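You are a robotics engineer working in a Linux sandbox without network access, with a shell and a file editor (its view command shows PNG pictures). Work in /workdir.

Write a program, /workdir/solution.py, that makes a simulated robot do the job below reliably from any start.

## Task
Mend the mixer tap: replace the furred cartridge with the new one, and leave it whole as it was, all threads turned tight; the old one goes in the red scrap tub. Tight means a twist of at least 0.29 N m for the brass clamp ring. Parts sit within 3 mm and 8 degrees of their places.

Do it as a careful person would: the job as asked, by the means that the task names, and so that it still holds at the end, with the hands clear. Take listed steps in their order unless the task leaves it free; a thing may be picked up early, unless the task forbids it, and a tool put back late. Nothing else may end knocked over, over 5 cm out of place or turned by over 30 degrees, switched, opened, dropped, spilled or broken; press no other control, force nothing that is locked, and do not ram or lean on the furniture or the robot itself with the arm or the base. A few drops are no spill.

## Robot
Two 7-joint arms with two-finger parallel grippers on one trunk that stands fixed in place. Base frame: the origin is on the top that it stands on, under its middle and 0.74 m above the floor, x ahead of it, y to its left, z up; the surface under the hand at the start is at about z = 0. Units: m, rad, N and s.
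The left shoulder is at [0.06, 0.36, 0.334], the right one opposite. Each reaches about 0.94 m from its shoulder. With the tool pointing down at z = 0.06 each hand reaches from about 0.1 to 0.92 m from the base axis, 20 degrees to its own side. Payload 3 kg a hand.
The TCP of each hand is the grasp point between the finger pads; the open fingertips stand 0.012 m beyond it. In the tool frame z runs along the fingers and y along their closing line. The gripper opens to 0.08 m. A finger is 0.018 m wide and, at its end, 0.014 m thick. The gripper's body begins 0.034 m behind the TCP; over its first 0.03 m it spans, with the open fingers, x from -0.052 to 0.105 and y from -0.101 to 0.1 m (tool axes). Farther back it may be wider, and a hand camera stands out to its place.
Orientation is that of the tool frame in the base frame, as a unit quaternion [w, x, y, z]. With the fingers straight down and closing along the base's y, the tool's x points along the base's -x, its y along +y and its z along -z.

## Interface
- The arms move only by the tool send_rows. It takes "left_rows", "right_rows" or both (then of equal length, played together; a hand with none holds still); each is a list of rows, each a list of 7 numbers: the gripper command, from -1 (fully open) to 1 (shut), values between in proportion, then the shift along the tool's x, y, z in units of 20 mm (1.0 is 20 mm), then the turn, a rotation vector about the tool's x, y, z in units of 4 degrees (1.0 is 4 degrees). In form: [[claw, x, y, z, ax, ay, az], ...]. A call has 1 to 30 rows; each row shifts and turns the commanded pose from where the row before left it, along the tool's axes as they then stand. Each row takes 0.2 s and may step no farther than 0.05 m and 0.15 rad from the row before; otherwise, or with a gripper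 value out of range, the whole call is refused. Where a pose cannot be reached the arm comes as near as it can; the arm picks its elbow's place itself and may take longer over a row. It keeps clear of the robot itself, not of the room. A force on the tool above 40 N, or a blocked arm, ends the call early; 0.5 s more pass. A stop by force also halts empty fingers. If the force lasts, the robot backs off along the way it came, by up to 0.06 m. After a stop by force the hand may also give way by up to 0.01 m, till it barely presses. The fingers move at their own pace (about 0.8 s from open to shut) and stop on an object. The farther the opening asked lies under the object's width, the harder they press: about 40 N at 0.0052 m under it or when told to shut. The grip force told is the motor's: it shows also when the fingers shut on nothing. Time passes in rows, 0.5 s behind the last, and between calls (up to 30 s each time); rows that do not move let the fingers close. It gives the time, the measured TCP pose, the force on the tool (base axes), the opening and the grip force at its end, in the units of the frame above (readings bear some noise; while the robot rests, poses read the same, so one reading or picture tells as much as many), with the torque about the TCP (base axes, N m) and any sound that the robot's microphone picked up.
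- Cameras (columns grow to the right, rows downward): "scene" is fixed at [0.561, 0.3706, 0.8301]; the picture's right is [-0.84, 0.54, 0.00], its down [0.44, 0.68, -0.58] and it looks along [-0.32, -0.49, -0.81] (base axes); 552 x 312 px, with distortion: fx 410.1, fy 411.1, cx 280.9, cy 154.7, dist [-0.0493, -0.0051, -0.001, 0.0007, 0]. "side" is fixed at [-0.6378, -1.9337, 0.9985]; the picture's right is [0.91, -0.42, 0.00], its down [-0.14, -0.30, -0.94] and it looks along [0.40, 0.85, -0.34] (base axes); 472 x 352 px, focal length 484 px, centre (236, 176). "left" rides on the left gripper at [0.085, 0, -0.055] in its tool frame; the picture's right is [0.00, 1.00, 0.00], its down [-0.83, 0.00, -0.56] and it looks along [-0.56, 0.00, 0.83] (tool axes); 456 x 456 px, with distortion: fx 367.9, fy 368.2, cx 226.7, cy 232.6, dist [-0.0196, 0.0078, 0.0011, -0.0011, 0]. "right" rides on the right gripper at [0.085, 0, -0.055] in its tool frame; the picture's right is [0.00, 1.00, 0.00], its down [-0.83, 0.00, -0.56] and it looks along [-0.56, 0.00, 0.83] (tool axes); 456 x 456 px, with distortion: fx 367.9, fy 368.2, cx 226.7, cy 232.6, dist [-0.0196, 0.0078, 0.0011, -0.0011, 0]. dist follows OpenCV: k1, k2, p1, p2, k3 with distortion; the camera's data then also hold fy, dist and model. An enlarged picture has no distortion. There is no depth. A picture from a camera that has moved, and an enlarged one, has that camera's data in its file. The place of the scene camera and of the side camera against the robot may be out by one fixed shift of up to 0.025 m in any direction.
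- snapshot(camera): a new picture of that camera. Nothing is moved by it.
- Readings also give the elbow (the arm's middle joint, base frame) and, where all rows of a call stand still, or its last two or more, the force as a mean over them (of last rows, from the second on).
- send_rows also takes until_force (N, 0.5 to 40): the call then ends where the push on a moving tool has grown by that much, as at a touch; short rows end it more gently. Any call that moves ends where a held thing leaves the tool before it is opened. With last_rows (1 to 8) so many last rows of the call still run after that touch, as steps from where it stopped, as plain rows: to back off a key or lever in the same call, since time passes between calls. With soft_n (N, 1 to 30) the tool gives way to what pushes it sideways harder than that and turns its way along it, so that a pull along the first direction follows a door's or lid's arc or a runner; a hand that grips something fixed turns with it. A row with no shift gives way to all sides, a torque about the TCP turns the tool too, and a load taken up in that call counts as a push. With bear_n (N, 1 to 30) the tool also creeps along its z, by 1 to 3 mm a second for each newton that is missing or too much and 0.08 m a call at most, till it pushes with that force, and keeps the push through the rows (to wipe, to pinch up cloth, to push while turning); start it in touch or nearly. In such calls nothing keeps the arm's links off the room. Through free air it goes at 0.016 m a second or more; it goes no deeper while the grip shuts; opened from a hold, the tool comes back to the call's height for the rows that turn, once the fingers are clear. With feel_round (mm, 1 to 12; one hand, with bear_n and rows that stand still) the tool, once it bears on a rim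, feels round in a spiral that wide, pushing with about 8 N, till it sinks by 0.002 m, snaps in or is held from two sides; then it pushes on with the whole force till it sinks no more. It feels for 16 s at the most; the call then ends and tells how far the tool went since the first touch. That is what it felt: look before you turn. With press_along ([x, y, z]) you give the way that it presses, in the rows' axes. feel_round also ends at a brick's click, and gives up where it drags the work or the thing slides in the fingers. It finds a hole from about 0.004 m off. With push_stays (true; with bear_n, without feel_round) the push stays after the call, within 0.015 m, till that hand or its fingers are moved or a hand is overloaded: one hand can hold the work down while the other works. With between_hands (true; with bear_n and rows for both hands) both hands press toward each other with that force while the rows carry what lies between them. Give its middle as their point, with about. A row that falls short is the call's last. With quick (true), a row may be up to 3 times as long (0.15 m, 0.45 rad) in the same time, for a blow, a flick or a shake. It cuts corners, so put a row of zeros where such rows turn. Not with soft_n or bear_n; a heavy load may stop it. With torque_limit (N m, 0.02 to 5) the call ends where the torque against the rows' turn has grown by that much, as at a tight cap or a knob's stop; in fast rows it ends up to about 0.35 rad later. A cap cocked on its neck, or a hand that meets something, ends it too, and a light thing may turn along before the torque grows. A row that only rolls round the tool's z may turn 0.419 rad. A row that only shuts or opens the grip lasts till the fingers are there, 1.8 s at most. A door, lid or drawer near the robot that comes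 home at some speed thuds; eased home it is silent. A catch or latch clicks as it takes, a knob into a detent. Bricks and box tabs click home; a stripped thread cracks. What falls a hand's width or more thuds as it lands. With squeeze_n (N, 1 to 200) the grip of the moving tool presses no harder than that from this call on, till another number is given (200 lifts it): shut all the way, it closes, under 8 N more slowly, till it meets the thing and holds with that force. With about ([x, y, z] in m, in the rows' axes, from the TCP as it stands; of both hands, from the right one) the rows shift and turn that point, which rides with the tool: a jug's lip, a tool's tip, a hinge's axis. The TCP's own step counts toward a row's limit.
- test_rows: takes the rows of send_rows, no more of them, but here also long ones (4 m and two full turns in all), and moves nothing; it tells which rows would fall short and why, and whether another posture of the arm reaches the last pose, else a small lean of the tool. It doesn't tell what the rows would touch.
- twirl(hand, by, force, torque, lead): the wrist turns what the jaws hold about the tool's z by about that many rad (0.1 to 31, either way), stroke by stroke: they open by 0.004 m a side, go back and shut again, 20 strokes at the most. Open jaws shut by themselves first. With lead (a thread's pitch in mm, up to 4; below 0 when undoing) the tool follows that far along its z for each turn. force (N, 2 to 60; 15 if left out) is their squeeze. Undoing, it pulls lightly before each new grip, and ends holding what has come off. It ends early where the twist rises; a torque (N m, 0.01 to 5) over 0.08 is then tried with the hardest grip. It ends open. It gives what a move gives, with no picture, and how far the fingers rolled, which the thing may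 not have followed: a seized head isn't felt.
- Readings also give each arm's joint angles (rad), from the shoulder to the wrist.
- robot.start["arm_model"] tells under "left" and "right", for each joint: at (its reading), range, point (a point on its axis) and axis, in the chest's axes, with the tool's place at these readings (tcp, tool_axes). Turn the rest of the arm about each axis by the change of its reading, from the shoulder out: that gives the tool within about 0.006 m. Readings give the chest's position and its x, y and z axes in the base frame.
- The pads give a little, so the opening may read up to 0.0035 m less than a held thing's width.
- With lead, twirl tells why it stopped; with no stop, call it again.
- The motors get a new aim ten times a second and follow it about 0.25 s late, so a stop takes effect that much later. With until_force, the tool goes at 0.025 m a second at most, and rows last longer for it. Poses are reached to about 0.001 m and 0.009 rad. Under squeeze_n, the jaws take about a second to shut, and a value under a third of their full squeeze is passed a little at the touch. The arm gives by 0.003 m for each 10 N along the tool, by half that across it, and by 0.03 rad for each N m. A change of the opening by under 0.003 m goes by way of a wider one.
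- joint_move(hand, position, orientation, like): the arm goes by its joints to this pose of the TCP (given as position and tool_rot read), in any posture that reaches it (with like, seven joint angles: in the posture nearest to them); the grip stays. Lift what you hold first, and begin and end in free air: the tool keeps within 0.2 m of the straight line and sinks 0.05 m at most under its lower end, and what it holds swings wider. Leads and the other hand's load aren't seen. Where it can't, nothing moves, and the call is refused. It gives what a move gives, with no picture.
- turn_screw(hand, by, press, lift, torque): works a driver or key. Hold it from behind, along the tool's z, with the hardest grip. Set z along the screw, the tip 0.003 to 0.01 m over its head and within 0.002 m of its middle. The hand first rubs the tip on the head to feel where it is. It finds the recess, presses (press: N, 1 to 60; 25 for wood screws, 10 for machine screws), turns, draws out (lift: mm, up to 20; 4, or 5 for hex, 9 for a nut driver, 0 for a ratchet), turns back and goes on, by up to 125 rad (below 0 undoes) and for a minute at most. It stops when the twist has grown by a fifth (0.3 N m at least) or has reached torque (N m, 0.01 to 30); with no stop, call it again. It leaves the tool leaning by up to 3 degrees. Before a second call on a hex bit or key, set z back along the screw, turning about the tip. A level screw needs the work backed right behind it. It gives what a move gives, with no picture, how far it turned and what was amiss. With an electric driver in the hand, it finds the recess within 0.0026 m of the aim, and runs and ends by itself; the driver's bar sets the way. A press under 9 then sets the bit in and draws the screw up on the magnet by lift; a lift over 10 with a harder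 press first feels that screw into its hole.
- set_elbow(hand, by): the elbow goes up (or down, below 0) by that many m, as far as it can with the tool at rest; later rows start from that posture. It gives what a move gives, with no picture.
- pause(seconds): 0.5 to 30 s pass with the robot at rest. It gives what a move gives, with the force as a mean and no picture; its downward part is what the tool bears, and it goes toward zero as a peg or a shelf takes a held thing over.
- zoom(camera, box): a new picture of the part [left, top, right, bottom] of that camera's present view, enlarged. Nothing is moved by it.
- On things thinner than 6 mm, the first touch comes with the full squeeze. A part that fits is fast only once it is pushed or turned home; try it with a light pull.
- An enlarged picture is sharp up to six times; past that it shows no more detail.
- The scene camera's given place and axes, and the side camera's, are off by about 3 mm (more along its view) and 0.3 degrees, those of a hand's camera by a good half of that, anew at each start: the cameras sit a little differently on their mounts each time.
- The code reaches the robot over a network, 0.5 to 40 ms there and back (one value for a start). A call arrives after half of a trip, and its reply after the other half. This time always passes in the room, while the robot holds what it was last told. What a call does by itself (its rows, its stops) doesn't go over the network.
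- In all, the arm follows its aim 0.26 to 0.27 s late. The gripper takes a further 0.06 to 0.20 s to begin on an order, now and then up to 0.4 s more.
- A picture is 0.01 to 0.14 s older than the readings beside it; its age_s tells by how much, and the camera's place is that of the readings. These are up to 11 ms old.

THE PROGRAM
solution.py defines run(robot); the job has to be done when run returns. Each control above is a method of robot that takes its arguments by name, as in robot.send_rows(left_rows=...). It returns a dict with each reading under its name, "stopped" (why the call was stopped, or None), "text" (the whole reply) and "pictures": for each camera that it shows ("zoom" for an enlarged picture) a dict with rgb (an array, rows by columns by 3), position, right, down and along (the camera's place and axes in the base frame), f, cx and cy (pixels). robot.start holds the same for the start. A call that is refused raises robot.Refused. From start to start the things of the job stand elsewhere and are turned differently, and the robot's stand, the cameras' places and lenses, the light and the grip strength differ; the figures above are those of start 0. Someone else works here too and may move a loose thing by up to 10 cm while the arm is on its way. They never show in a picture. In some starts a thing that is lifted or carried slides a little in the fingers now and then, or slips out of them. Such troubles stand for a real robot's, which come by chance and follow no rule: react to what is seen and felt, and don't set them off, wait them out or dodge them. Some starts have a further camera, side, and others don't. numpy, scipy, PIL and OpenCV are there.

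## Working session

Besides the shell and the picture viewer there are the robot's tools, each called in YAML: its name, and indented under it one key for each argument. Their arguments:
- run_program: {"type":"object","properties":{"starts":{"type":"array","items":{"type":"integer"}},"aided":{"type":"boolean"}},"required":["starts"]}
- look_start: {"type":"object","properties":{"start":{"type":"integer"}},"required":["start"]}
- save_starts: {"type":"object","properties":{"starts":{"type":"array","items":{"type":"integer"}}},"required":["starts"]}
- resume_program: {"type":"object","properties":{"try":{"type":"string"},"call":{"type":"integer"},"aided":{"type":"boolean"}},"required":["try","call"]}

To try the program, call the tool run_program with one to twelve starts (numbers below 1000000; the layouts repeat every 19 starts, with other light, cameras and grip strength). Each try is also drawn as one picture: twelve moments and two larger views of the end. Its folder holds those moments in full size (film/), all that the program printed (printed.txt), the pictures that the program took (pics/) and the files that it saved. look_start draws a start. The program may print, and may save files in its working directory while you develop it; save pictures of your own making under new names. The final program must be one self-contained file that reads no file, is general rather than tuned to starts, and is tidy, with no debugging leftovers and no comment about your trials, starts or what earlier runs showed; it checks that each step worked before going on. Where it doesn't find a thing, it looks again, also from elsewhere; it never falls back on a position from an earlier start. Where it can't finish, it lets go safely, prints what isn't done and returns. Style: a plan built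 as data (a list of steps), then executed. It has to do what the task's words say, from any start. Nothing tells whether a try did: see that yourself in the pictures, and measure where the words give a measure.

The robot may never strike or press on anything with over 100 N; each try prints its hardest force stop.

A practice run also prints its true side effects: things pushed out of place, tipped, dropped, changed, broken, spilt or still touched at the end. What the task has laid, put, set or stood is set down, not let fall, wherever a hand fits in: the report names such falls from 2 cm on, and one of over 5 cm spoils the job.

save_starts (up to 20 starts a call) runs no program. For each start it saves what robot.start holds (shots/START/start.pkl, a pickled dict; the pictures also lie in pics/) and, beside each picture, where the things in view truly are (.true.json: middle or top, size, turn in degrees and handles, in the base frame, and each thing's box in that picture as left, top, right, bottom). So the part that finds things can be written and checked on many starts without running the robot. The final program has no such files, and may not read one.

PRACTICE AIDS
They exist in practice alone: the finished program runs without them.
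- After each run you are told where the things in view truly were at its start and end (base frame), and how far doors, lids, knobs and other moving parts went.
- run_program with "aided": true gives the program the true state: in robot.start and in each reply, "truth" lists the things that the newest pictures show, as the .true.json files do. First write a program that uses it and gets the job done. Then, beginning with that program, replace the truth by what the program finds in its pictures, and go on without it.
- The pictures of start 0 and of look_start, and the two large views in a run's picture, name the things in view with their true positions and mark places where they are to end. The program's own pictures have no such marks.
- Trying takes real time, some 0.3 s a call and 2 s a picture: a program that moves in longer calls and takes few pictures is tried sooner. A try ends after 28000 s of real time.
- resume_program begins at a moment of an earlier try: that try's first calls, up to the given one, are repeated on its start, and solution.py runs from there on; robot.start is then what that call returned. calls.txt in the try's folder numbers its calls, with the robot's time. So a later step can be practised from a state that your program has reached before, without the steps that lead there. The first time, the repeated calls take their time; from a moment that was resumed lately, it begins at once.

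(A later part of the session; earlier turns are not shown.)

```bash
cd /workdir && cat src/30_tap.py src/40_parts.py
```

```text
# ---------------------------------------------------------------- finding the tap and the tub

SCREWS = np.array([[x, y, 0.017] for x in (-0.044, 0.044) for y in (-0.064, 0.064)])
DOTS = np.array([[-0.004, -0.005, 0.1653], [-0.004, 0.005, 0.1653]])
PLATE = np.array([0.12, 0.16, 0.014])
TUB = np.array([0.13, 0.1, 0.04])
TUB_FLOOR = 0.004


def placed(points, spot):
    """Points of a thing in the base frame, for the thing's spot [x, y, z, yaw]."""
    return np.asarray(points) @ turn_z(spot[3]).T + spot[:3]


def blob(image, radius):
    """How much each place stands out from its surroundings, for a blob of that radius (pixels)."""
    image = image.astype(np.float32)
    return cv2.GaussianBlur(image, (0, 0), 0.55 * radius) - cv2.GaussianBlur(image, (0, 0), 1.6 * radius)


def peaks(score, least, spacing, count):
    found = np.argwhere((score == ndimage.maximum_filter(score, spacing)) & (score > least))
    return found[np.argsort(-score[tuple(found.T)])[:count]]


def find_plates(view):
    """The likely spots of the tap's dark plate with its bright screws, up to a half turn, as (score, spot)."""
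    step = 0.0015
    grid = patch(view.on_level(view.middle, SCREWS[0, 2])[0], 0.5, step)
    light = brightness(view.colours(grid)).astype(np.float32)
    usual = np.median(light[view.shows(grid)])
    darkness = usual - cv2.medianBlur(np.uint8(light * 40), 15) / 40
    heads = grid[tuple(peaks(blob(light, 0.004 / step) * (darkness > 0.2) * view.shows(grid), 0.1, 7, 60).T)]
    plate = np.array([[x, y, PLATE[2]] for x in np.linspace(-0.052, 0.052, 9) for y in np.linspace(-0.072, 0.072, 11)])
    rim = np.array([[x, y, 0.0] for x in (-0.04, 0, 0.04) for y in (-0.095, 0.095)])
    found = []
    for first, second in permutations(heads, 2):
        for a, b in ((0, 1), (0, 2), (1, 3), (0, 3), (1, 2)):
            if abs(norm(second - first) - norm(SCREWS[b] - SCREWS[a])) < 0.004:
                yaw = bearing(second - first) - bearing(SCREWS[b] - SCREWS[a])
                spot = np.r_[(first + second) / 2 - turn_z(yaw) @ (SCREWS[a] + SCREWS[b]) / 2, yaw]
                misses = np.linalg.norm(placed(SCREWS, spot)[:, None] - heads, axis=-1).min(axis=1)
                inside = view.colours(placed(plate, spot))
                shade = np.percentile(brightness(inside), 30)
                plain = (abs(brightness(inside) - shade) < 0.17) & (np.linalg.norm(tint(inside), axis=-1) < 0.22)
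                edged = np.mean(brightness(view.colours(placed(rim, spot))) > shade + 0.25)
                score = np.sum(misses < 0.004) + 4 * plain.mean() * (shade < usual - 0.25) + 2 * edged
                found.append((score, spot))
    distinct = []
    for score, spot in sorted(found, key=lambda entry: -entry[0]):
        if score > 5 and all(norm(spot[:2] - other[:2]) > 0.01 for _, other in distinct):
            distinct.append((score, spot))
    return distinct[:4]


def centroid(grid, weights):
    return np.tensordot(weights, grid, 2) / weights.sum()


def find_screw(view, near, reach):
    """The middle of the dark recess in a bright screw head, or None."""
    step = 0.0002
    grid = patch(near, reach + 0.005, step)
    light = brightness(view.colours(grid)).astype(np.float32)
    radius = np.linalg.norm(patch((0, 0, 0), 0.006, step), axis=-1)
    model = np.select([radius < 0.002, radius < 0.005], [0.0, 1.0], 0.3).astype(np.float32)
    match = cv2.matchTemplate(light, model, cv2.TM_CCOEFF_NORMED)
    middle = grid[tuple(np.array(np.unravel_index(match.argmax(), match.shape)) + len(model) // 2)]
    if match.max() < 0.55 or not view.shows(middle, 14):
        return None
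    radius = np.linalg.norm(grid - middle, axis=-1)
    level = (light[radius < 0.001].mean() + np.percentile(light[(radius > 0.003) & (radius < 0.004)], 25)) / 2
    weights = np.clip((level - light) / 0.2 + 0.5, 0, 1) * (radius < 0.003)
    return centroid(grid, weights) if weights.sum() > 20 else None


def find_dots(view, near, reach):
    """The red and the blue dot on a lever's hub, or None."""
    step = max(0.0002, reach / 200)
    grid = patch(near, reach + 0.008, step)
    rgb = view.colours(grid)
    marks = (redness(rgb), blueness(rgb))
    scores = [blob(mark, 0.0026 / step) * view.shows(grid, 6) for mark in marks]
    reds, blues = (map(tuple, peaks(score, 0.07, int(0.004 / step), 8)) for score in scores)
    pairs = [(scores[0][red] * scores[1][blue], red, blue) for red, blue in product(reds, blues)
             if abs(norm(grid[red] - grid[blue]) - norm(DOTS[1] - DOTS[0])) < 0.0016]
    if not pairs:
        return None
    dots = []
    for mark, index in zip(marks, max(pairs)[1:]):
        radius = np.linalg.norm(grid - grid[index], axis=-1)
        inner, outer = np.median(mark[radius < 0.0015]), np.median(mark[(radius > 0.0036) & (radius < 0.005)])
        if inner - outer < 0.12:
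            return None
        dots.append(centroid(grid, np.clip((mark - outer) / (inner - outer) * 5 - 1.5, 0, 1) * (radius < 0.004)))
    return np.array(dots)


def tap_marks(view, tap):
    """The screws and dots that a view shows of a roughly known tap, as (point on the tap, pixel)."""
    found = [(screw, find_screw(view, placed(screw, tap), 0.008)) for screw in SCREWS]
    dots = find_dots(view, placed(DOTS.mean(axis=0), tap), 0.016)
    found += [] if dots is None else list(zip(DOTS, dots))
    return [(point, view.project(seen)) for point, seen in found if seen is not None]


def adjust_tap(views, tap):
    """The tap's spot and the camera's mount that best explain the marks in views from several sides."""
    marks = [(view, point, pixel) for view in views for point, pixel in tap_marks(view, tap)]
    if len(marks) < 8:
        raise Trouble("too few of the tap's screws and dots are in sight")

    def misses(state):
        for view in views:
            view.remount(state[4:])
        seen = [(view.project(placed(point, state[:4])) - pixel) / (0.001 * view.focal) for view, point, pixel in marks]
        return np.r_[np.ravel(seen), 2 * state[2] / 0.001, 2 * state[4:] / (0.0015, 0.0015, 0.002, 0.003, 0.003, 0.003)]

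    fit = least_squares(misses, np.r_[tap, np.zeros(6)], loss="soft_l1", f_scale=2.0, x_scale="jac")
    if np.median(abs(fit.fun)) > 1.5:
        raise Trouble("the views of the tap disagree")
    return fit.x[:4], fit.x[4:]


def find_tub(view):
    """The spot of the red tub (its yaw is that of the long side), or None."""
    red = ndimage.binary_opening(redness(cv2.GaussianBlur(view.rgb, (0, 0), 1.0)) > 0.25, iterations=2)
    labels, count = ndimage.label(red)
    for label in range(1, count + 1):
        corners = view.on_level(np.argwhere(labels == label)[:, ::-1], 0.8 * TUB[2])
        middle, sides, angle = cv2.minAreaRect(np.float32(corners[:, :2] * 1000))
        if np.all(abs(np.sort(sides)[::-1] / 1000 - TUB[:2]) < 0.018):
            return np.array([middle[0] / 1000, middle[1] / 1000, 0.0, angle + 90 * (sides[1] > sides[0])])
    return None



# ---------------------------------------------------------------- the parts

class Shape:
    """A turned body and the edges that show on it. All is given in mm, with the middle of the foot as the origin.

    The section is a closed list of (radius, height), the circles are (radius, height, x, y), the lines pairs of points,
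    and the flanks, whose outline shows from the side, pairs of (radius, height).
    """

    def __init__(self, section, circles=(), lines=(), flanks=()):
        self.section = np.zeros((400, 160), np.uint8)
        cv2.fillPoly(self.section, [np.int32(np.round(4 * np.array(section) + (0, 20)))], 1)
        self.flanks = flanks
        self.fixed = [self.line(*ends) for ends in lines]
        for radius, height, *middle in circles:
            around = np.array([[*heading(angle), 0.0] for angle in range(0, 360, 15 if middle else 5)])
            self.fixed.append((radius * around + [*(middle or (0, 0)), height], np.cross(UP, around)))

    @staticmethod
    def line(start, end):
        along = np.subtract(end, start)
        points = np.linspace(start, end, int(np.clip(norm(along), 5, 24)) + 4)[2:-2]
        return points, np.tile(along / norm(along), (len(points), 1))

    def edges(self, eye):
        """The points (m) and the tangents of the edges that an eye sees."""
        found = list(self.fixed)
        for flank, side in product(self.flanks, (1, -1)):
            angle = bearing(eye) + side * np.degrees(np.arccos(min(flank[0][0] / 1000 / norm(eye[:2]), 1.0)))
            found.append(self.line(*([*(radius * heading(angle)), height] for radius, height in flank)))
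        points, tangents = map(np.concatenate, zip(*found))
        seen = self.in_sight(points / 1000, eye)
        return points[seen] / 1000, tangents[seen]

    def in_sight(self, points, eye):
        """Which points the body does not hide from an eye."""
        rays = (eye - points) / np.linalg.norm(eye - points, axis=1, keepdims=True)
        way = 4000 * (points[:, None] + rays[:, None] * np.arange(0.0025, 0.07, 0.001)[:, None])
        rows = np.clip(way[..., 2] + 20.5, 0, 399).astype(int)
        columns = np.clip(np.hypot(way[..., 0], way[..., 1]) + 0.5, 0, 159).astype(int)
        return ~self.section[rows, columns].any(axis=1)


@dataclass(eq=False)
class Lie:
    """A way in which a part lies on the table. The part's spot is the point of the table under its middle.

    A hand that has the yaw of a fallen part's spot turns it toward upright by pitching.
    """
    shape: Shape
    width: float                    # between the fingers
    grip: float                     # the height of the TCP
    ahead: float = 0.0              # how far the TCP is from the middle
    play: float = 90.0              # how far the fingers may be turned from square
    angles: tuple = (0, 0, 0)       # how the part is turned: about its own axis, then about x, then about y
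    middle: tuple = (0.0, 0.0)      # how far along its axis the middle is, and how high over the table
    tips: tuple = ()                # the hand's pitch before and after each of the turns that stand it up
    favour: float = 0.0             # what its fit to a picture counts more than those of the other lies

    @cached_property
    def turn(self):
        return Rotation.from_euler("zxy", self.angles, degrees=True).as_matrix()

    @property
    def sideways(self):
        return abs(self.turn[2, 2]) < 0.5

    def frame(self, spot):
        """The part's axes and the middle of its foot."""
        turn = turn_z(spot[3]) @ self.turn
        return turn, spot[:3] + self.middle[1] * UP - self.middle[0] * turn[:, 2]

    def points(self, points, spot):
        turn, foot = self.frame(spot)
        return np.asarray(points) @ turn.T + foot


CARTRIDGE_BODY = [(0, 0), (17, 0), (17, 38), (11.5, 40), (11.5, 57), (4, 57), (4, 71), (0, 71)]
LEVER_HUB = [(0, 0), (20.3, 0), (20.3, 22), (0, 25)]
DOME_SHELL = [(25, 1), (27, 1), (27, 22), (23, 32), (14, 35), (14, 33), (22, 30), (25, 20)]
STOP_RING_BODY = [(13, 2), (17.5, 2), (17.5, 9.5), (13, 9.5)]
CLAMP_RING_BODY = [(21, 0.5), (23.5, 0.5), (23.5, 16.5), (13, 16.5), (13, 14), (21, 14)]
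HUB_TOP = 0.0263
LUG = np.array([0.0195, 0.0, 0.036])
CHROME, RED, BRASS, BLUE, FUR = (0.125, -0.13), (1.1, -0.19), (0.35, -0.88), (-0.21, 0.37), (0.27, -0.42)
QUARTER_TURN, TOPPLE, STEEP_TOPPLE = (-25, 57), (0, 50), (0, 60)


def cartridge_lies():
    upright = Shape(CARTRIDGE_BODY, [(17, 1.9), (17.4, 12.5), (17.2, 38), (12, 40.3), (11.6, 57.7)])
    lying = Shape(CARTRIDGE_BODY, [(17, 0.5), (17.2, 38), (11.8, 57.5)],
                  [((-3, 0, 73), (3, 0, 73)), ((0, -3, 73), (0, 3, 73))],
                  [((17.4, 0), (17.4, 38)), ((12, 40), (12, 57)), ((5.4, 58), (5.4, 72))])
    return [Lie(upright, 0.024, 0.052),
            Lie(lying, 0.034, 0.018, 0.011, 0, (0, 0, -90), (0.033, 0.017), [QUARTER_TURN])]


def lever_lies():
    upright = Shape(LEVER_HUB, [(20.7, 1.7), (20.8, 23.2), (2.8, 26.3, -4, 5), (2.8, 26.3, -4, -5)],
                    [((22, y, 25.5), (84, y, 32)) for y in (-9.3, 9.3)])
    socket = [(5, 5, 0), (-5, 5, 0), (-5, -5, 0), (5, -5, 0), (5, 5, 0)]
    inverted = Shape(LEVER_HUB, [(21, 0)], [((22, y, 15), (87, y, 28)) for y in (-9.3, 9.3)] + list(zip(socket, socket[1:])))
    lies = [Lie(upright, 0.042, 0.0145, play=35),
            Lie(inverted, 0.042, 0.0285, 0.0, 0, (90, -4.2, 180), (0.0, 0.026), [QUARTER_TURN, TOPPLE])]
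    for side in (1, -1):
        edges = [((22, -9 * side, low), (87, -9 * side, high)) for low, high in ((15, 28), (25.5, 32))]
        lying = Shape(LEVER_HUB, [(21, 0), (20.5, 24)], edges, [((21, 0), (21, 23))])
        lies.append(Lie(lying, 0.042, 0.024, 0.01, 0, (97.6 * side, 0, -90), (0.012, 0.021), [TOPPLE]))
    return lies


def dome_lies():
    upright = Shape(DOME_SHELL, [(27.6, 2.6), (27.8, 22.3), (23.6, 32.8), (13.4, 35.8)])
    inverted = Shape(DOME_SHELL, [(27.3, 0.5), (24.8, 0.5), (13.6, 34)])
    on_edge = Shape(DOME_SHELL, [(27.3, 0.5), (23.6, 32.5)], flanks=[((27.5, 1), (27.5, 22)), ((27.5, 22), (23.6, 32.5))])
    return [Lie(upright, 0.054, 0.019),
            Lie(inverted, 0.054, 0.024, 0.0, 90, (0, 0, 180), (0.0, 0.034), [QUARTER_TURN, STEEP_TOPPLE]),
            Lie(on_edge, 0.054, 0.029, 0.005, 0, (0, 0, -100), (0.017, 0.027), [STEEP_TOPPLE])]


def stop_ring_lies():
    upright = Shape(STOP_RING_BODY, [(17.9, 2.1), (17.9, 10.4), (12.4, 10.1), (12.5, 2.8)])
    on_edge = Shape(STOP_RING_BODY, [(17.9, 1.2), (17.9, 10.2)], flanks=[((17.9, 1), (17.9, 10.4))])
    return [Lie(upright, 0.035, 0.0135),
            Lie(on_edge, 0.035, 0.021, 0.0, 0, (0, 0, -90), (0.0057, 0.0178), [TOPPLE])]


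def clamp_ring_lies():
    upright = Shape(CLAMP_RING_BODY, [(24, 0.5), (24.5, 17), (12.7, 17.4), (12.9, 13.9)])
    inverted = Shape(CLAMP_RING_BODY, [(24, 0.3), (20.6, 0.3), (20.6, 13.5), (12.8, 13.7)])
    on_edge = Shape(CLAMP_RING_BODY, [(24, 0.3), (24, 16.7), (20.6, 0.3), (12.8, 16.7)], flanks=[((24.2, 0), (24.2, 17))])
    return [Lie(upright, 0.047, 0.0165),
            Lie(inverted, 0.047, 0.017, 0.0, 90, (0, 0, 180), (0.0, 0.0165), [QUARTER_TURN, TOPPLE], favour=0.12),
            Lie(on_edge, 0.047, 0.026, 0.0, 0, (0, 0, -90), (0.008, 0.024), [TOPPLE])]


@dataclass(eq=False)
class Part:
    """A part of the tap. Its spot is [x, y, z, yaw]; the yaw points along the handle or at the lug."""
    name: str
    lies: list          # the ways in which it can lie, upright first
    colour: tuple       # its tint against the table's
    face: tuple         # the inner radius, outer radius and height of what is seen from above
    radius: float
    height: float
    seat: float         # the height of its foot in the tap
    snaps: bool = False
    threaded: bool = False
    keyed: bool = False
    handle: float = 0.0
    bore: float = 0.0   # the width of the hole in its top
    stem: float = 0.0   # the width of the stem, by which it can be lifted out of a tight place
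    place: str = "tap"
    spot: np.ndarray = None
    misses: int = 0     # how often it has been looked for in vain

    def __post_init__(self):
        self.lie = self.upright = self.lies[0]
        self.width, self.grip = self.upright.width, self.upright.grip

    @property
    def fallen(self):
        return self.lie is not self.upright

    def outline(self, spot):
        """Points that span the part's underside."""
        rims = [[*(self.radius * heading(angle)), z] for angle in range(0, 360, 30) for z in {0.0, self.fallen * self.height}]
        handle = [[x, y, 0.01] for x in np.arange(0.03, self.handle + 0.005, 0.015) for y in (-0.01, 0.01)]
        points = self.lie.points([[0.0, 0.0, 0.0], *rims, *handle], spot)
        return np.c_[points[:, :2], np.maximum(points[:, 2], spot[2])]

    def block(self):
        ends = self.lie.points([(0, 0, 0), (max(self.handle - 0.015, 0), 0, self.height)], self.spot)
        return Block(*ends[:, :2], self.radius, ends[:, 2].max() + self.radius * norm(self.lie.turn[:2, 2]))


def make_parts():
    cartridge = ((0.0, 0.016, 0.035), 0.02, 0.073, 0.081)
    return {
        "lever": Part("lever", lever_lies(), CHROME, (0.0, 0.018, 0.024), 0.021, 0.034, 0.139,
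                      snaps=True, keyed=True, handle=0.09),
        "dome": Part("chrome dome", dome_lies(), CHROME, (0.0, 0.024, 0.03), 0.027, 0.034, 0.103, snaps=True, bore=0.028),
        "stop ring": Part("red stop ring", stop_ring_lies(), RED, (0.013, 0.017, 0.009), 0.018, 0.009, 0.121),
        "clamp ring": Part("brass clamp ring", clamp_ring_lies(), BRASS, (0.014, 0.023, 0.016), 0.024, 0.016, 0.105,
                           threaded=True),
        "old cartridge": Part("furred cartridge", cartridge_lies(), FUR, *cartridge, stem=0.009),
        "new cartridge": Part("new cartridge", cartridge_lies(), BLUE, *cartridge, keyed=True, stem=0.009, place="table"),
    }


# ---------------------------------------------------------------- seeing the parts

def has_colour(rgb, colour, table_tint):
    """How well colours agree with a part's, from 0 to 1."""
    seen, colour = tint(rgb) - table_tint, np.array(colour) / norm(colour) ** 2
    along, across = seen @ colour, abs(seen @ (colour[1], -colour[0]))
    return (np.clip(2.5 * along - 0.75 - 2 * across, 0, 1) * (along < 3)).astype(np.float32)


def is_table(rgb, table_tint):
    return np.linalg.norm(tint(rgb) - table_tint, axis=-1) < 0.06


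def likely_places(view, part, table_tint, anyhow=False):
    """The places on the table where a view shows a ring or disc of the part's size and colour, the likeliest first.

    If the part may lie anyhow, a small patch of its colour will do.
    """
    step, (inner, outer, height) = 0.0015, part.face
    grid = patch(view.on_level(view.middle, height)[0], 1.1 * view.eye[2], step)
    rgb = view.colours(grid, cv2.GaussianBlur(view.rgb, (0, 0), 0.7))
    own, table = has_colour(rgb, part.colour, table_tint), np.float32(is_table(rgb, table_tint))
    radius = np.linalg.norm(patch((0, 0, 0), part.radius + 0.018, step), axis=-1)
    face, hole, core, outside = (zone / max(zone.sum(), 1) for zone in (
        (radius >= inner) & (radius <= outer), radius < inner - 0.004, radius < 0.011, radius > part.radius + 0.008))
    score = np.max([cv2.filter2D(own, -1, zone - outside) for zone in [face - 0.5 * hole] + anyhow * [0.8 * core]], axis=0)
    score *= view.shows(grid, 8) * (0.6 + 0.4 * cv2.filter2D(table, -1, outside))
    return [grid[tuple(index)] * (1, 1, 0) for index in peaks(score, 0.33, 21, 8)]


def fit_edges(view, shape, frame, spans):
    """Moves a shape within the given spans until its edges lie on those of the picture.

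    frame(state) gives the shape's axes and origin. Gives the state and the share of the edges that are seen.
    """
    image = np.log(cv2.GaussianBlur(view.rgb, (0, 0), 0.8) + 20)
    spans, state = np.array(spans, float), np.zeros(len(spans))
    side = min(int(round(6000 ** (1 / len(spans)))) // 2, 10)
    grid = np.array(list(product(np.linspace(-1, 1, 2 * side + 1), repeat=len(spans))))
    offsets = np.arange(-160, 161) * 0.5

    def pixels(at, points):
        turn, origin = frame(at)
        return view.project(points @ turn.T + origin)

    for share in (1.0, 0.4, 0.15, 0.06):
        turn, origin = frame(state)
        points, tangents = shape.edges((view.eye - origin) @ turn)
        shown = view.shows(points @ turn.T + origin, 4)
        if shown.sum() < 15:
            return state, 0.0
        points = points[shown]
        here = pixels(state, points)
        normals = (pixels(state, points + 1e-4 * tangents[shown]) - here)[:, ::-1] * (1, -1)
        normals /= np.linalg.norm(normals, axis=1, keepdims=True) + 1e-12
        slopes = np.array([np.sum((pixels(state + step, points) - here) * normals, axis=1) for step in np.diag(0.01 * spans)])
        across = sample(image, here[:, None] + offsets[:, None] * normals[:, None])
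        strength = np.linalg.norm(ndimage.gaussian_filter1d(across, 1.5, axis=1, order=1), axis=-1)
        edges = strength / (strength + 0.03) * (strength / (ndimage.maximum_filter1d(strength, 9, axis=1) + 1e-9)) ** 2
        shifts = 200 * share * slopes
        blur = max(1.0, 0.4 * np.sqrt(np.mean(np.sum(shifts ** 2, axis=0))) / side)
        smooth = ndimage.gaussian_filter1d(edges, blur, axis=1)
        index = np.clip(np.round(grid @ shifts).astype(int) + 160, 0, 320)
        trials = state + grid * share * spans
        scores = smooth[np.arange(len(points)), index].mean(axis=1) * (1 - 0.03 * np.mean((trials / spans) ** 2, axis=1))
        state = trials[scores.argmax()]
    found = ndimage.maximum_filter1d(edges, 7, axis=1)[np.arange(len(points)), index[scores.argmax()]]
    return state, float(np.mean(found > 0.2))


def fit_spot(view, lie, spot, shift, turn=0.0):
    """The spot near the given one where a part that lies in a given way fits a picture best."""
    def moved(state):
        return spot + (state[0], state[1], 0.0, state[2] if turn else 0.0)

    return moved(fit_edges(view, lie.shape, lambda state: lie.frame(moved(state)), [shift, shift] + [turn] * bool(turn))[0])


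def lug_yaw(view, shape, spot):
    """Where a standing cartridge's lug points: square to a side of the stem, where something pale stands out."""
    image = np.log(cv2.GaussianBlur(view.rgb, (0, 0), 0.7) + 20)
    strip = np.array([[[x, y, 0.0725] for y in np.linspace(-0.0032, 0.0032, 17)] for x in np.arange(0.0028, 0.0058, 0.0001)])

    def straightness(yaw):
        profile = view.colours(placed(strip, changed(spot, yaw=yaw)), image).mean(axis=1)
        return np.linalg.norm(profile[2:] - profile[:-2], axis=-1).max()

    def standing_out(yaw):
        lug, left, right = (placed(patch(LUG, 0.0008, 0.0004), changed(spot, yaw=yaw + turn)) for turn in (0, 24, -24))
        if not shape.in_sight(turn_z(yaw)[None] @ LUG, view.eye - spot[:3])[0]:
            return 0.04
        return min(blueness(view.colours(side)).mean() - blueness(view.colours(lug)).mean() for side in (left, right))

    sides = np.array([straightness(yaw) for yaw in range(360)]).reshape(4, 90).sum(axis=0)
    return float(max(ndimage.gaussian_filter1d(sides, 2, mode="wrap").argmax() + np.arange(0, 360, 90), key=standing_out))


def lever_by_dots(view, place):
    """The spot of a lever that stands near a place, as the dots on its hub tell it; None if they are not seen."""
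    dots = find_dots(view, place + HUB_TOP * UP, 0.012)
    if dots is None:
        return None
    yaw = bearing(dots[1] - dots[0]) - 90
    return np.r_[dots.mean(axis=0)[:2] - DOTS[0, 0] * heading(yaw), place[2], yaw]


def measure(view, part, lie, guess):
    """The spot of a part that lies in a given way near a guessed spot; None for a lever whose dots are not seen."""
    if lie is not part.upright:
        return fit_spot(view, lie, guess, 0.004, 5 * (lie.play < 90))
    if part.handle:
        spot = lever_by_dots(view, guess[:3])
        return None if spot is None else fit_spot(view, lie, spot, 0.002, 8)
    spot = fit_spot(view, lie, guess, 0.005)
    return changed(spot, yaw=lug_yaw(view, lie.shape, spot)) if part.keyed else spot


def grain_of(view, blur):
    """The direction of a picture's edges, as vectors at twice their angle; blur is given in pixels."""
    image = np.log(cv2.GaussianBlur(view.rgb, (0, 0), 1.0) + 20)
    grain = np.sum((np.gradient(image, axis=1) + 1j * np.gradient(image, axis=0)) ** 2, axis=-1)
    grain /= abs(grain) + 0.0008
    return cv2.GaussianBlur(np.dstack([grain.real, grain.imag]), (0, 0), blur)


def agreement(view, grain, lie, spot, shifts=np.zeros((1, 2)), every=1):
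    """How well the edges of a lie run with the grain of a picture, when moved by each of the shifts (pixels)."""
    turn, origin = lie.frame(spot)
    points, tangents = (found[::every] for found in lie.shape.edges((view.eye - origin) @ turn))
    here, onward = (view.project((points + step * tangents) @ turn.T + origin) for step in (0.0, 1e-4))
    across = np.exp(2j * np.angle((onward - here) @ (1j, -1)))
    found = sample(grain, here + shifts[..., None, :], cv2.BORDER_CONSTANT)
    return np.tensordot(found, np.c_[across.real, across.imag]) / len(points)


def recognise(view, part, place):
    """The way in which a part lies near a place, in an enlarged view: a score from 0 to 1, the lie and the spot."""
    scale = view.focal[0] / norm(view.eye - place)
    coarse, fine = grain_of(view, 0.0012 * scale), grain_of(view, 0.0004 * scale)
    places = patch(place, 0.016 + part.handle / 2, 0.0025)
    shifts = view.project(places + 0.02 * UP) - view.project(place + 0.02 * UP)
    fits = []
    for lie in part.lies:
        yaws = part.spot[3] + np.arange(-180, 180, 4) if lie.play < 90 else [part.spot[3]]
        scores = np.array([agreement(view, coarse, lie, np.r_[place, yaw], shifts, 3) for yaw in yaws])
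        for yaw, *index in peaks(scores, 0.85 * scores.max(), 3, 4):
            if (spot := measure(view, part, lie, np.r_[places[tuple(index)], yaws[yaw]])) is not None:
                unturned = 0.015 * (heading(spot[3]) @ heading(part.spot[3]) - 1)
                fits.append((agreement(view, fine, lie, spot)[0] + lie.favour + unturned, lie, spot))
    return max(fits, key=lambda fit: fit[0], default=(0.0, None, None))


def measure_in_hand(view, part, pose, foot, twist):
    """How far a held part has slid along the tool's x and z, and the share of its edges that are seen."""
    def frame(state):
        dx, dz, turn = np.r_[state, 0.0][:3]
        return axes(pose) @ DOWN @ turn_z(twist + turn), pose[:3] + axes(pose) @ (foot + (dx, 0.0, dz))

    state, seen = fit_edges(view, part.upright.shape, frame, [0.005, 0.011] + [6] * bool(part.handle))
    return np.array([state[0], 0.0, state[1]]), seen


def measure_on_tap(view, part, seat):
    """How high over its seat a part is found on the tap's axis, and the share of its edges that are seen."""
    def frame(rise, state):
        return turn_z(seat[3]), seat[:3] + (state[0], state[1], rise + state[2])

    fits = [(rise, *fit_edges(view, part.upright.shape, partial(frame, rise), (0.0006, 0.0006, 0.007))) for rise in (0, 0.01, 0.02, 0.03)]
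    rise, state, seen = max(fits, key=lambda fit: fit[2] - 2 * fit[0])
    return rise + state[2], seen
```

```bash
cd /workdir && cat src/50_room.py src/60_hand.py
```

```text
# ---------------------------------------------------------------- the room

@dataclass
class Block:
    """An upright obstacle: all that is within a radius of a line on the table, up to a height."""
    start: np.ndarray
    end: np.ndarray
    radius: float
    top: float

    def distance(self, points):
        return distance_to_line(points[..., :2], self.start, self.end) - self.radius

    def hides(self, points, eye):
        """Which points on the table an eye cannot see for this block."""
        rise = min(self.top / eye[2], 1.0)
        far = points[..., :2] + (eye[:2] - points[..., :2]) * rise
        return np.any([distance_to_line(on, points[..., :2], far) < self.radius + 0.012
                       for on in np.linspace(self.start, self.end, 4)], axis=0)


def distance_to_line(points, start, end):
    along = end - start
    share = np.clip(np.sum((points - start) * along, axis=-1) / (np.sum(along * along, axis=-1) + 1e-12), 0, 1)
    return np.linalg.norm(points - start - share[..., None] * along, axis=-1)


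def hand_points(gap):
    """Points of the tool frame that span the underside of the gripper, its camera, its fingers and the wrist."""
    body = [[x, y, -0.034] for x in np.linspace(-0.052, 0.045, 7) for y in np.linspace(-0.1, 0.1, 15)]
    camera = [[x, y, -0.034] for x in np.linspace(0.06, 0.105, 4) for y in np.linspace(-0.03, 0.03, 5)]
    fingers = [[x, side * (gap / 2 + y), z] for x in (-0.009, 0.009) for side in (-1, 1)
               for y, z in ((0.0, 0.012), (0.014, 0.012), (0.026, -0.015))]
    flange = [[-0.055, y, z] for y in np.linspace(-0.06, 0.06, 5) for z in np.linspace(-0.06, -0.27, 8)]
    wrist = [[0.0, y, z] for y in (-0.13, -0.09, 0.09, 0.13) for z in np.linspace(-0.17, -0.27, 4)]
    return np.array(body + camera + fingers + flange + wrist)


def least_height(pitch):
    """How near the TCP of a pitched hand may come to the table."""
    cos, sin = heading(pitch)
    return 0.0015 + max(0.012 * cos + 0.009 * abs(sin), 0.052 * sin - 0.04 * cos)


class Room:
    """What stands on the table, as far as it has been seen."""
    CELL = 0.005

    def __init__(self, parts, shoulders):
        self.parts = parts
        self.tap = self.tub = None
        self.cells = patch((0.25, 0.0, 0.0), 0.7, self.CELL)
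        self.bare = np.zeros(self.cells.shape[:2], bool)
        self.strange = np.zeros(self.cells.shape[:2])
        self.table_tint = None
        self.robot = [Block(at[:2] - (0.05, 0), at[:2], 0.12, 0.6) for at in shoulders]
        self.robot.append(Block(np.array([-0.12, 0.0]), np.array([0.01, 0.0]), 0.065, 0.3))

    def learn_table(self, views):
        ahead = patch((0.22, 0.0, 0.0), 0.14, 0.01)
        self.table_tint = np.median(np.concatenate([tint(v.colours(ahead))[v.shows(ahead)] for v in views]), axis=0)

    def chart(self, views):
        """Notes where the table is bare. All else that is not known counts as a slope that rises from its edge."""
        covered = np.zeros_like(self.bare)
        for view in views:
            pixels = view.project(self.cells) / view.size
            seen = view.shows(self.cells) & ((pixels[..., 1] < 0.69) | (abs(pixels[..., 0] - 0.5) < 0.27))
            table = is_table(view.colours(self.cells, cv2.GaussianBlur(view.rgb, (0, 0), 1.2)), self.table_tint)
            hidden = np.any([block.hides(self.cells, view.eye) for block in self.blocks() + self.robot], axis=0)
            self.bare |= ndimage.binary_opening(seen & table & ~hidden, iterations=2)
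            covered |= seen & ~table & ~hidden
        strange = ndimage.binary_opening(ndimage.binary_closing(covered, iterations=3) & ~self.bare)
        depth = ndimage.distance_transform_edt(strange) * self.CELL
        self.strange = np.where(strange, np.minimum(0.06 + 1.5 * depth, 0.27), 0.0)

    def avoid(self, place):
        self.bare &= np.linalg.norm(self.cells[..., :2] - place[:2], axis=-1) > 0.05

    def index(self, points):
        index = np.round((points[..., :2] - self.cells[0, 0, :2]) / self.CELL).astype(int)
        return tuple(np.moveaxis(np.clip(index, 0, len(self.cells) - 1), -1, 0))

    def blocks(self, ignoring=()):
        """The known obstacles, but for the parts (or the words "tap", "plate" and "tub") that are to be ignored."""
        found = [part.block() for part in self.parts
                 if part.spot is not None and part.place not in ("hand", "lost") and part not in ignoring
                 and not (part.place == "tap" and "tap" in ignoring)]
        if self.tap is not None and "tap" not in ignoring:
            axis, spout, side = self.tap[:2], heading(self.tap[3]), heading(self.tap[3] + 90)
            found += [Block(axis, axis, 0.029, 0.12), Block(axis, axis + 0.094 * spout, 0.015, 0.1)]
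            found += [Block(axis + along * spout - 0.06 * side, axis + along * spout + 0.06 * side, 0.024, 0.018)
                      for along in (-0.038, 0.0, 0.038) if "plate" not in ignoring]
        if self.tub is not None and "tub" not in ignoring:
            along, side = heading(self.tub[3]), heading(self.tub[3] + 90)
            found += [Block(self.tub[:2] + y * side - 0.047 * along, self.tub[:2] + y * side + 0.047 * along, 0.023, TUB[2])
                      for y in (-0.031, 0.0, 0.031)]
        return found

    def ground(self, place):
        """What a thing at a place lies on, and the height of that."""
        for name, spot, size, height in (("plate", self.tap, PLATE, PLATE[2]), ("tub", self.tub, TUB, TUB_FLOOR)):
            if np.all(abs((place[:3] - spot[:3]) @ turn_z(spot[3]))[:2] < size[:2] / 2):
                return name, height
        return "table", 0.0

    def clearance(self, points, ignoring=()):
        """How far the points keep from what is known, and how deep they reach into what is not."""
        gaps = [np.maximum(block.distance(points), points[..., 2] - block.top).min() for block in self.blocks(ignoring)]
        return min(gaps, default=1.0), max(0.0, (self.strange[self.index(points)] - points[..., 2]).max())

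    def is_free(self, part, spot):
        """Whether a part can lie there, on bare table and with room for the fingers."""
        points = part.outline(spot) * (1, 1, 0)
        ring = spot[:2] + np.array([(part.radius + 0.02) * heading(angle) for angle in range(0, 360, 30)])
        return (self.bare[self.index(points)].all() and self.bare[self.index(ring)].all()
                and self.clearance(points, [part])[0] > 0.04)



# ---------------------------------------------------------------- moving and looking

OVER_TAP = 0.2
HUBS = ((0.24, -0.1), (0.27, 0.02), (0.33, -0.15))
VIEWPOINTS = (((0.33, 0.12, 0.58), -45, 28), ((0.21, -0.08, 0.58), -80, 26), ((0.28, -0.16, 0.52), -70, 24),
              ((0.5, 0.05, 0.56), -35, 26), ((0.42, 0.36, 0.58), 0, 26))
ELBOW_SWING = 35.0


class Hand:
    """The working hand: it finds its way through the room, looks about and holds a part.

    The held part's spot is given in the tool frame, as its foot; its twist is its yaw less the hand's.
    It stands level when the hand has the pitch at which it was taken.
    """

    def __init__(self, robot, arm, room):
        self.robot, self.arm, self.room = robot, arm, room
        self.mount = np.zeros(6)
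        self.held = None
        self.foot = np.zeros(3)
        self.twist = self.pitch = 0.0
        self.opening = 0.08

    def points(self, poses):
        """Points that span the hand and its load, at each of these poses."""
        own = hand_points(self.opening)
        if self.held:
            level = axes(pose_at((0, 0), 0, 0, self.pitch))
            own = np.r_[own, self.foot + self.held.outline(np.r_[0, 0, 0, self.twist]) @ level]
        return np.array([pose[:3] + own @ axes(pose).T for pose in poses])

    def pose_for(self, spot, yaw):
        """The pose at which the held part stands on a spot."""
        pose = pose_at(spot, spot[2], yaw, self.pitch)
        pose[:3] -= axes(pose) @ self.foot
        return pose

    def held_spot(self, pose):
        return np.r_[pose[:3] + axes(pose) @ self.foot, pose[3] + self.twist]

    def yaws(self, xy):
        """The yaws to try at a place, the easiest first."""
        natural = self.arm.natural_yaw(xy)
        return [natural + self.arm.outward * turn for turn in sorted(range(-150, 121, 10), key=lambda t: abs(t + 2))]

    def routes(self, goal):
        """Ways to a pose that clear the known obstacles: up, across (straight or by a hub) and down."""
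        here = self.arm.aim
        for hub in (None, *HUBS):
            for z in sorted({max(here[2], goal[2], least) for least in (0.15, OVER_TAP, 0.26, 0.34)}):
                across = [changed(here, z=z), changed(goal, z=z)]
                if hub:
                    across[1:1] = [pose_at(hub, z, yaw) for yaw in (here[3], goal[3])]
                known, strange = self.room.clearance(self.points(subdivide(across, 0.015, 8)))
                if known > 0.011 and (strange == 0 or z >= 0.26):
                    yield across + [goal]
                    break

    def find_way(self, choices, ignoring=()):
        """The first choice (a list of poses) that is clear and in reach, and the route to it; None if there is none.

        Choices that come near something unknown, or tightly past something known, are tried last.
        """
        doubtful = []

        def ranked():
            for choice in choices:
                known, strange = self.room.clearance(self.points(subdivide(choice, 0.02, 8)), ignoring)
                if known > 0.01 and strange == 0:
                    yield choice
                elif known > 0.002:
                    doubtful.append((strange + 5 * max(0.01 - known, 0), choice))
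            yield from (choice for _, choice in sorted(doubtful, key=lambda entry: entry[0]))

        for choice in islice(ranked(), 80):
            play = [changed(choice[-1], yaw=choice[-1][3] + turn) for turn in (4, -4)]
            near = norm(choice[0][:2] - self.arm.aim[:2]) < 0.004 and abs(choice[0][3] - self.arm.aim[3]) < 6
            for route in [[choice[0]]] if near else self.routes(choice[0]):
                if not self.arm.rehearse(route + choice[1:] + play)[1]:
                    return choice, route
        return None

    def go(self, choices, ignoring=(), purpose="there"):
        """Goes to the first pose of the first choice that can be carried out, and gives that choice."""
        choices = list(choices)
        self.mend_posture()
        for attempt in range(3):
            way = self.find_way(choices, ignoring)
            if way and self.follow(way[1]):
                return way[0]
            if (attempt and not way) or not (self.go_to_hub() or way):
                break
        raise NoWay(f"no way {purpose}")

    def go_to_hub(self):
        for hub in HUBS:
            way = self.find_way([[pose_at(hub, 0.32, self.arm.natural_yaw(hub))]])
            if way and self.follow(way[1]):
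                self.mend_posture(tolerance=0.0)
                return True
        return False

    def mend_posture(self, tolerance=0.5):
        """Brings the elbow back to its place if it has wandered off."""
        if self.arm.aim[2] >= OVER_TAP + 0.06:
            joints = self.arm.posture(self.arm.aim, ELBOW_SWING)
            if joints is not None and abs(joints - self.arm.read("joint angles")).max() > tolerance:
                self.arm.jump(self.arm.aim, joints)

    def follow(self, path, **options):
        """Goes along a path through free air. Tells whether all of it was in reach."""
        arrived = self.arm.move(*path, **options)
        self.check_hold()
        if self.arm.stopped:
            raise Trouble(self.arm.stopped)
        return arrived

    def move(self, *path, **options):
        if not self.follow(path, **options):
            raise Trouble("a pose was out of reach")

    def feel_down(self, z, force=3.0, step=0.001):
        """Goes straight down, till z or a touch. Tells whether it touched."""
        arrived = self.arm.move(changed(self.arm.aim, z=z), step=step, until_force=force)
        self.check_hold()
        return not arrived

    def bear(self, force):
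        """Presses down for a moment, giving way to the sides."""
        self.arm.hold_still(7, bear_n=force, soft_n=1.5)
        self.arm.aim = self.arm.pose
        self.check_hold()

    def press_level(self):
        """Presses a part that hangs askew onto what is under it, till it sinks no more."""
        for _ in range(10):
            before = self.arm.pose[2]
            self.bear(7.0)
            if self.arm.pose[2] > before - 0.001:
                break

    def press_till_snap(self):
        for force in (14.0, 16.0, 20.0):
            if not self.arm.snapped:
                self.bear(force)

    def rise(self, z):
        if self.arm.aim[2] < z - 0.001:
            self.move(changed(self.arm.aim, z=min(z, self.arm.aim[2] + 0.012)), step=0.004)
            self.move(changed(self.arm.aim, z=z), step=0.015)

    def open(self, gap):
        self.held, self.opening = None, min(gap, 0.08)
        self.arm.fingers(self.opening)

    def shut_on(self, width):
        """Shuts the fingers, and tells whether they stand as wide as they should."""
        self.arm.fingers(0.0)
        return -0.0036 < self.arm.gap - width < 0.003

    def take_hold(self, part, width):
        pose = self.arm.pose
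        self.held, self.opening, part.place, part.misses = part, width, "hand", 0
        self.foot = axes(pose).T @ (part.spot[:3] - pose[:3]) * (1, 0, 1)
        self.twist, self.pitch = wrap(part.spot[3] - pose[3]), round(self.arm.aim[4] / 5) * 5.0

    @property
    def holds_square(self):
        """Whether the held part is upright and gripped from straight above, at its proper place."""
        return not self.held.fallen and self.pitch == 0 and self.opening == self.held.width

    def check_hold(self):
        """Raises trouble if the fingers have closed on a thinner place of the held part, or on nothing."""
        part = self.held
        if part and self.arm.gap < self.opening - 0.005:
            self.arm.hold_still(4)
            if self.arm.gap > 0.003:
                self.opening, self.foot = self.arm.gap, self.foot + (0.0, 0.0, 0.03)
                raise Trouble(f"the {part.name} has slid in the fingers")
            self.held, part.place, part.spot = None, "lost", self.held_spot(self.arm.pose) * (1, 1, 0, 1)
            raise Trouble(f"the {part.name} has left the fingers")

    def look_at_load(self):
        """Notes how the held part has slid and turned in the fingers. Tells whether it is still seen to hang straight."""
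        if not self.holds_square:
            return False
        view = self.snapshot()
        self.check_hold()
        if self.held.handle:
            believed = self.held_spot(self.arm.pose)
            spot = lever_by_dots(self.zoom(view, believed[:3] + HUB_TOP * UP, 0.02), believed[:3])
            if spot is not None and abs(turn := wrap(spot[3] - believed[3])) > 2.5:
                self.twist += turn
        shift, seen = measure_in_hand(view, self.held, self.arm.pose, self.foot, self.twist)
        if seen > 0.7 and norm(shift) > 0.002:
            self.foot = self.foot + shift
        return seen > 0.6

    def snapshot(self):
        self.arm.hold_still()
        return View(self.robot.snapshot(camera=self.arm.side)["pictures"][self.arm.side], self.mount)

    def zoom(self, view, point, radius):
        reply = self.robot.zoom(camera=self.arm.side, box=view.box_round(point, radius))
        return View(reply["pictures"]["zoom"], self.mount)

    def look_down_on(self, xy, height, turn=0.0):
        """A picture of a place on the table, from about that height."""
        def poses():
            for back, yaw in product((0.05, 0.15), self.yaws(xy)[:9:2]):
                pose = pose_at(np.asarray(xy)[:2] - back * heading(yaw + turn), height, yaw + turn, 24 - 100 * back)
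                yield [np.r_[pose[:3] - axes(pose) @ CAMERA_AT, pose[3:]]]

        self.go(poses(), purpose="to a viewpoint")
        return self.snapshot()

    def look_from(self, eye, yaw, pitch):
        pose = pose_at(eye, eye[2], yaw, pitch)
        pose[:3] -= axes(pose) @ CAMERA_AT
        joints = self.arm.posture(pose, ELBOW_SWING)
        if self.arm.aim[2] < 0.3:
            self.go_to_hub()
        if joints is None or self.arm.aim[2] < 0.3 or not self.arm.jump(pose, joints):
            self.go([[pose]], purpose="to a viewpoint")
        return self.snapshot()

    def views(self, near=None):
        """Pictures of the table, one by one: of a given place first, then from all viewpoints that are in reach."""
        looks = [] if near is None else [partial(self.look_down_on, near, 0.36), partial(self.look_down_on, near, 0.42, -60)]
        for look in looks + [partial(self.look_from, *viewpoint) for viewpoint in VIEWPOINTS]:
            try:
                yield look()
            except NoWay:
                continue
```

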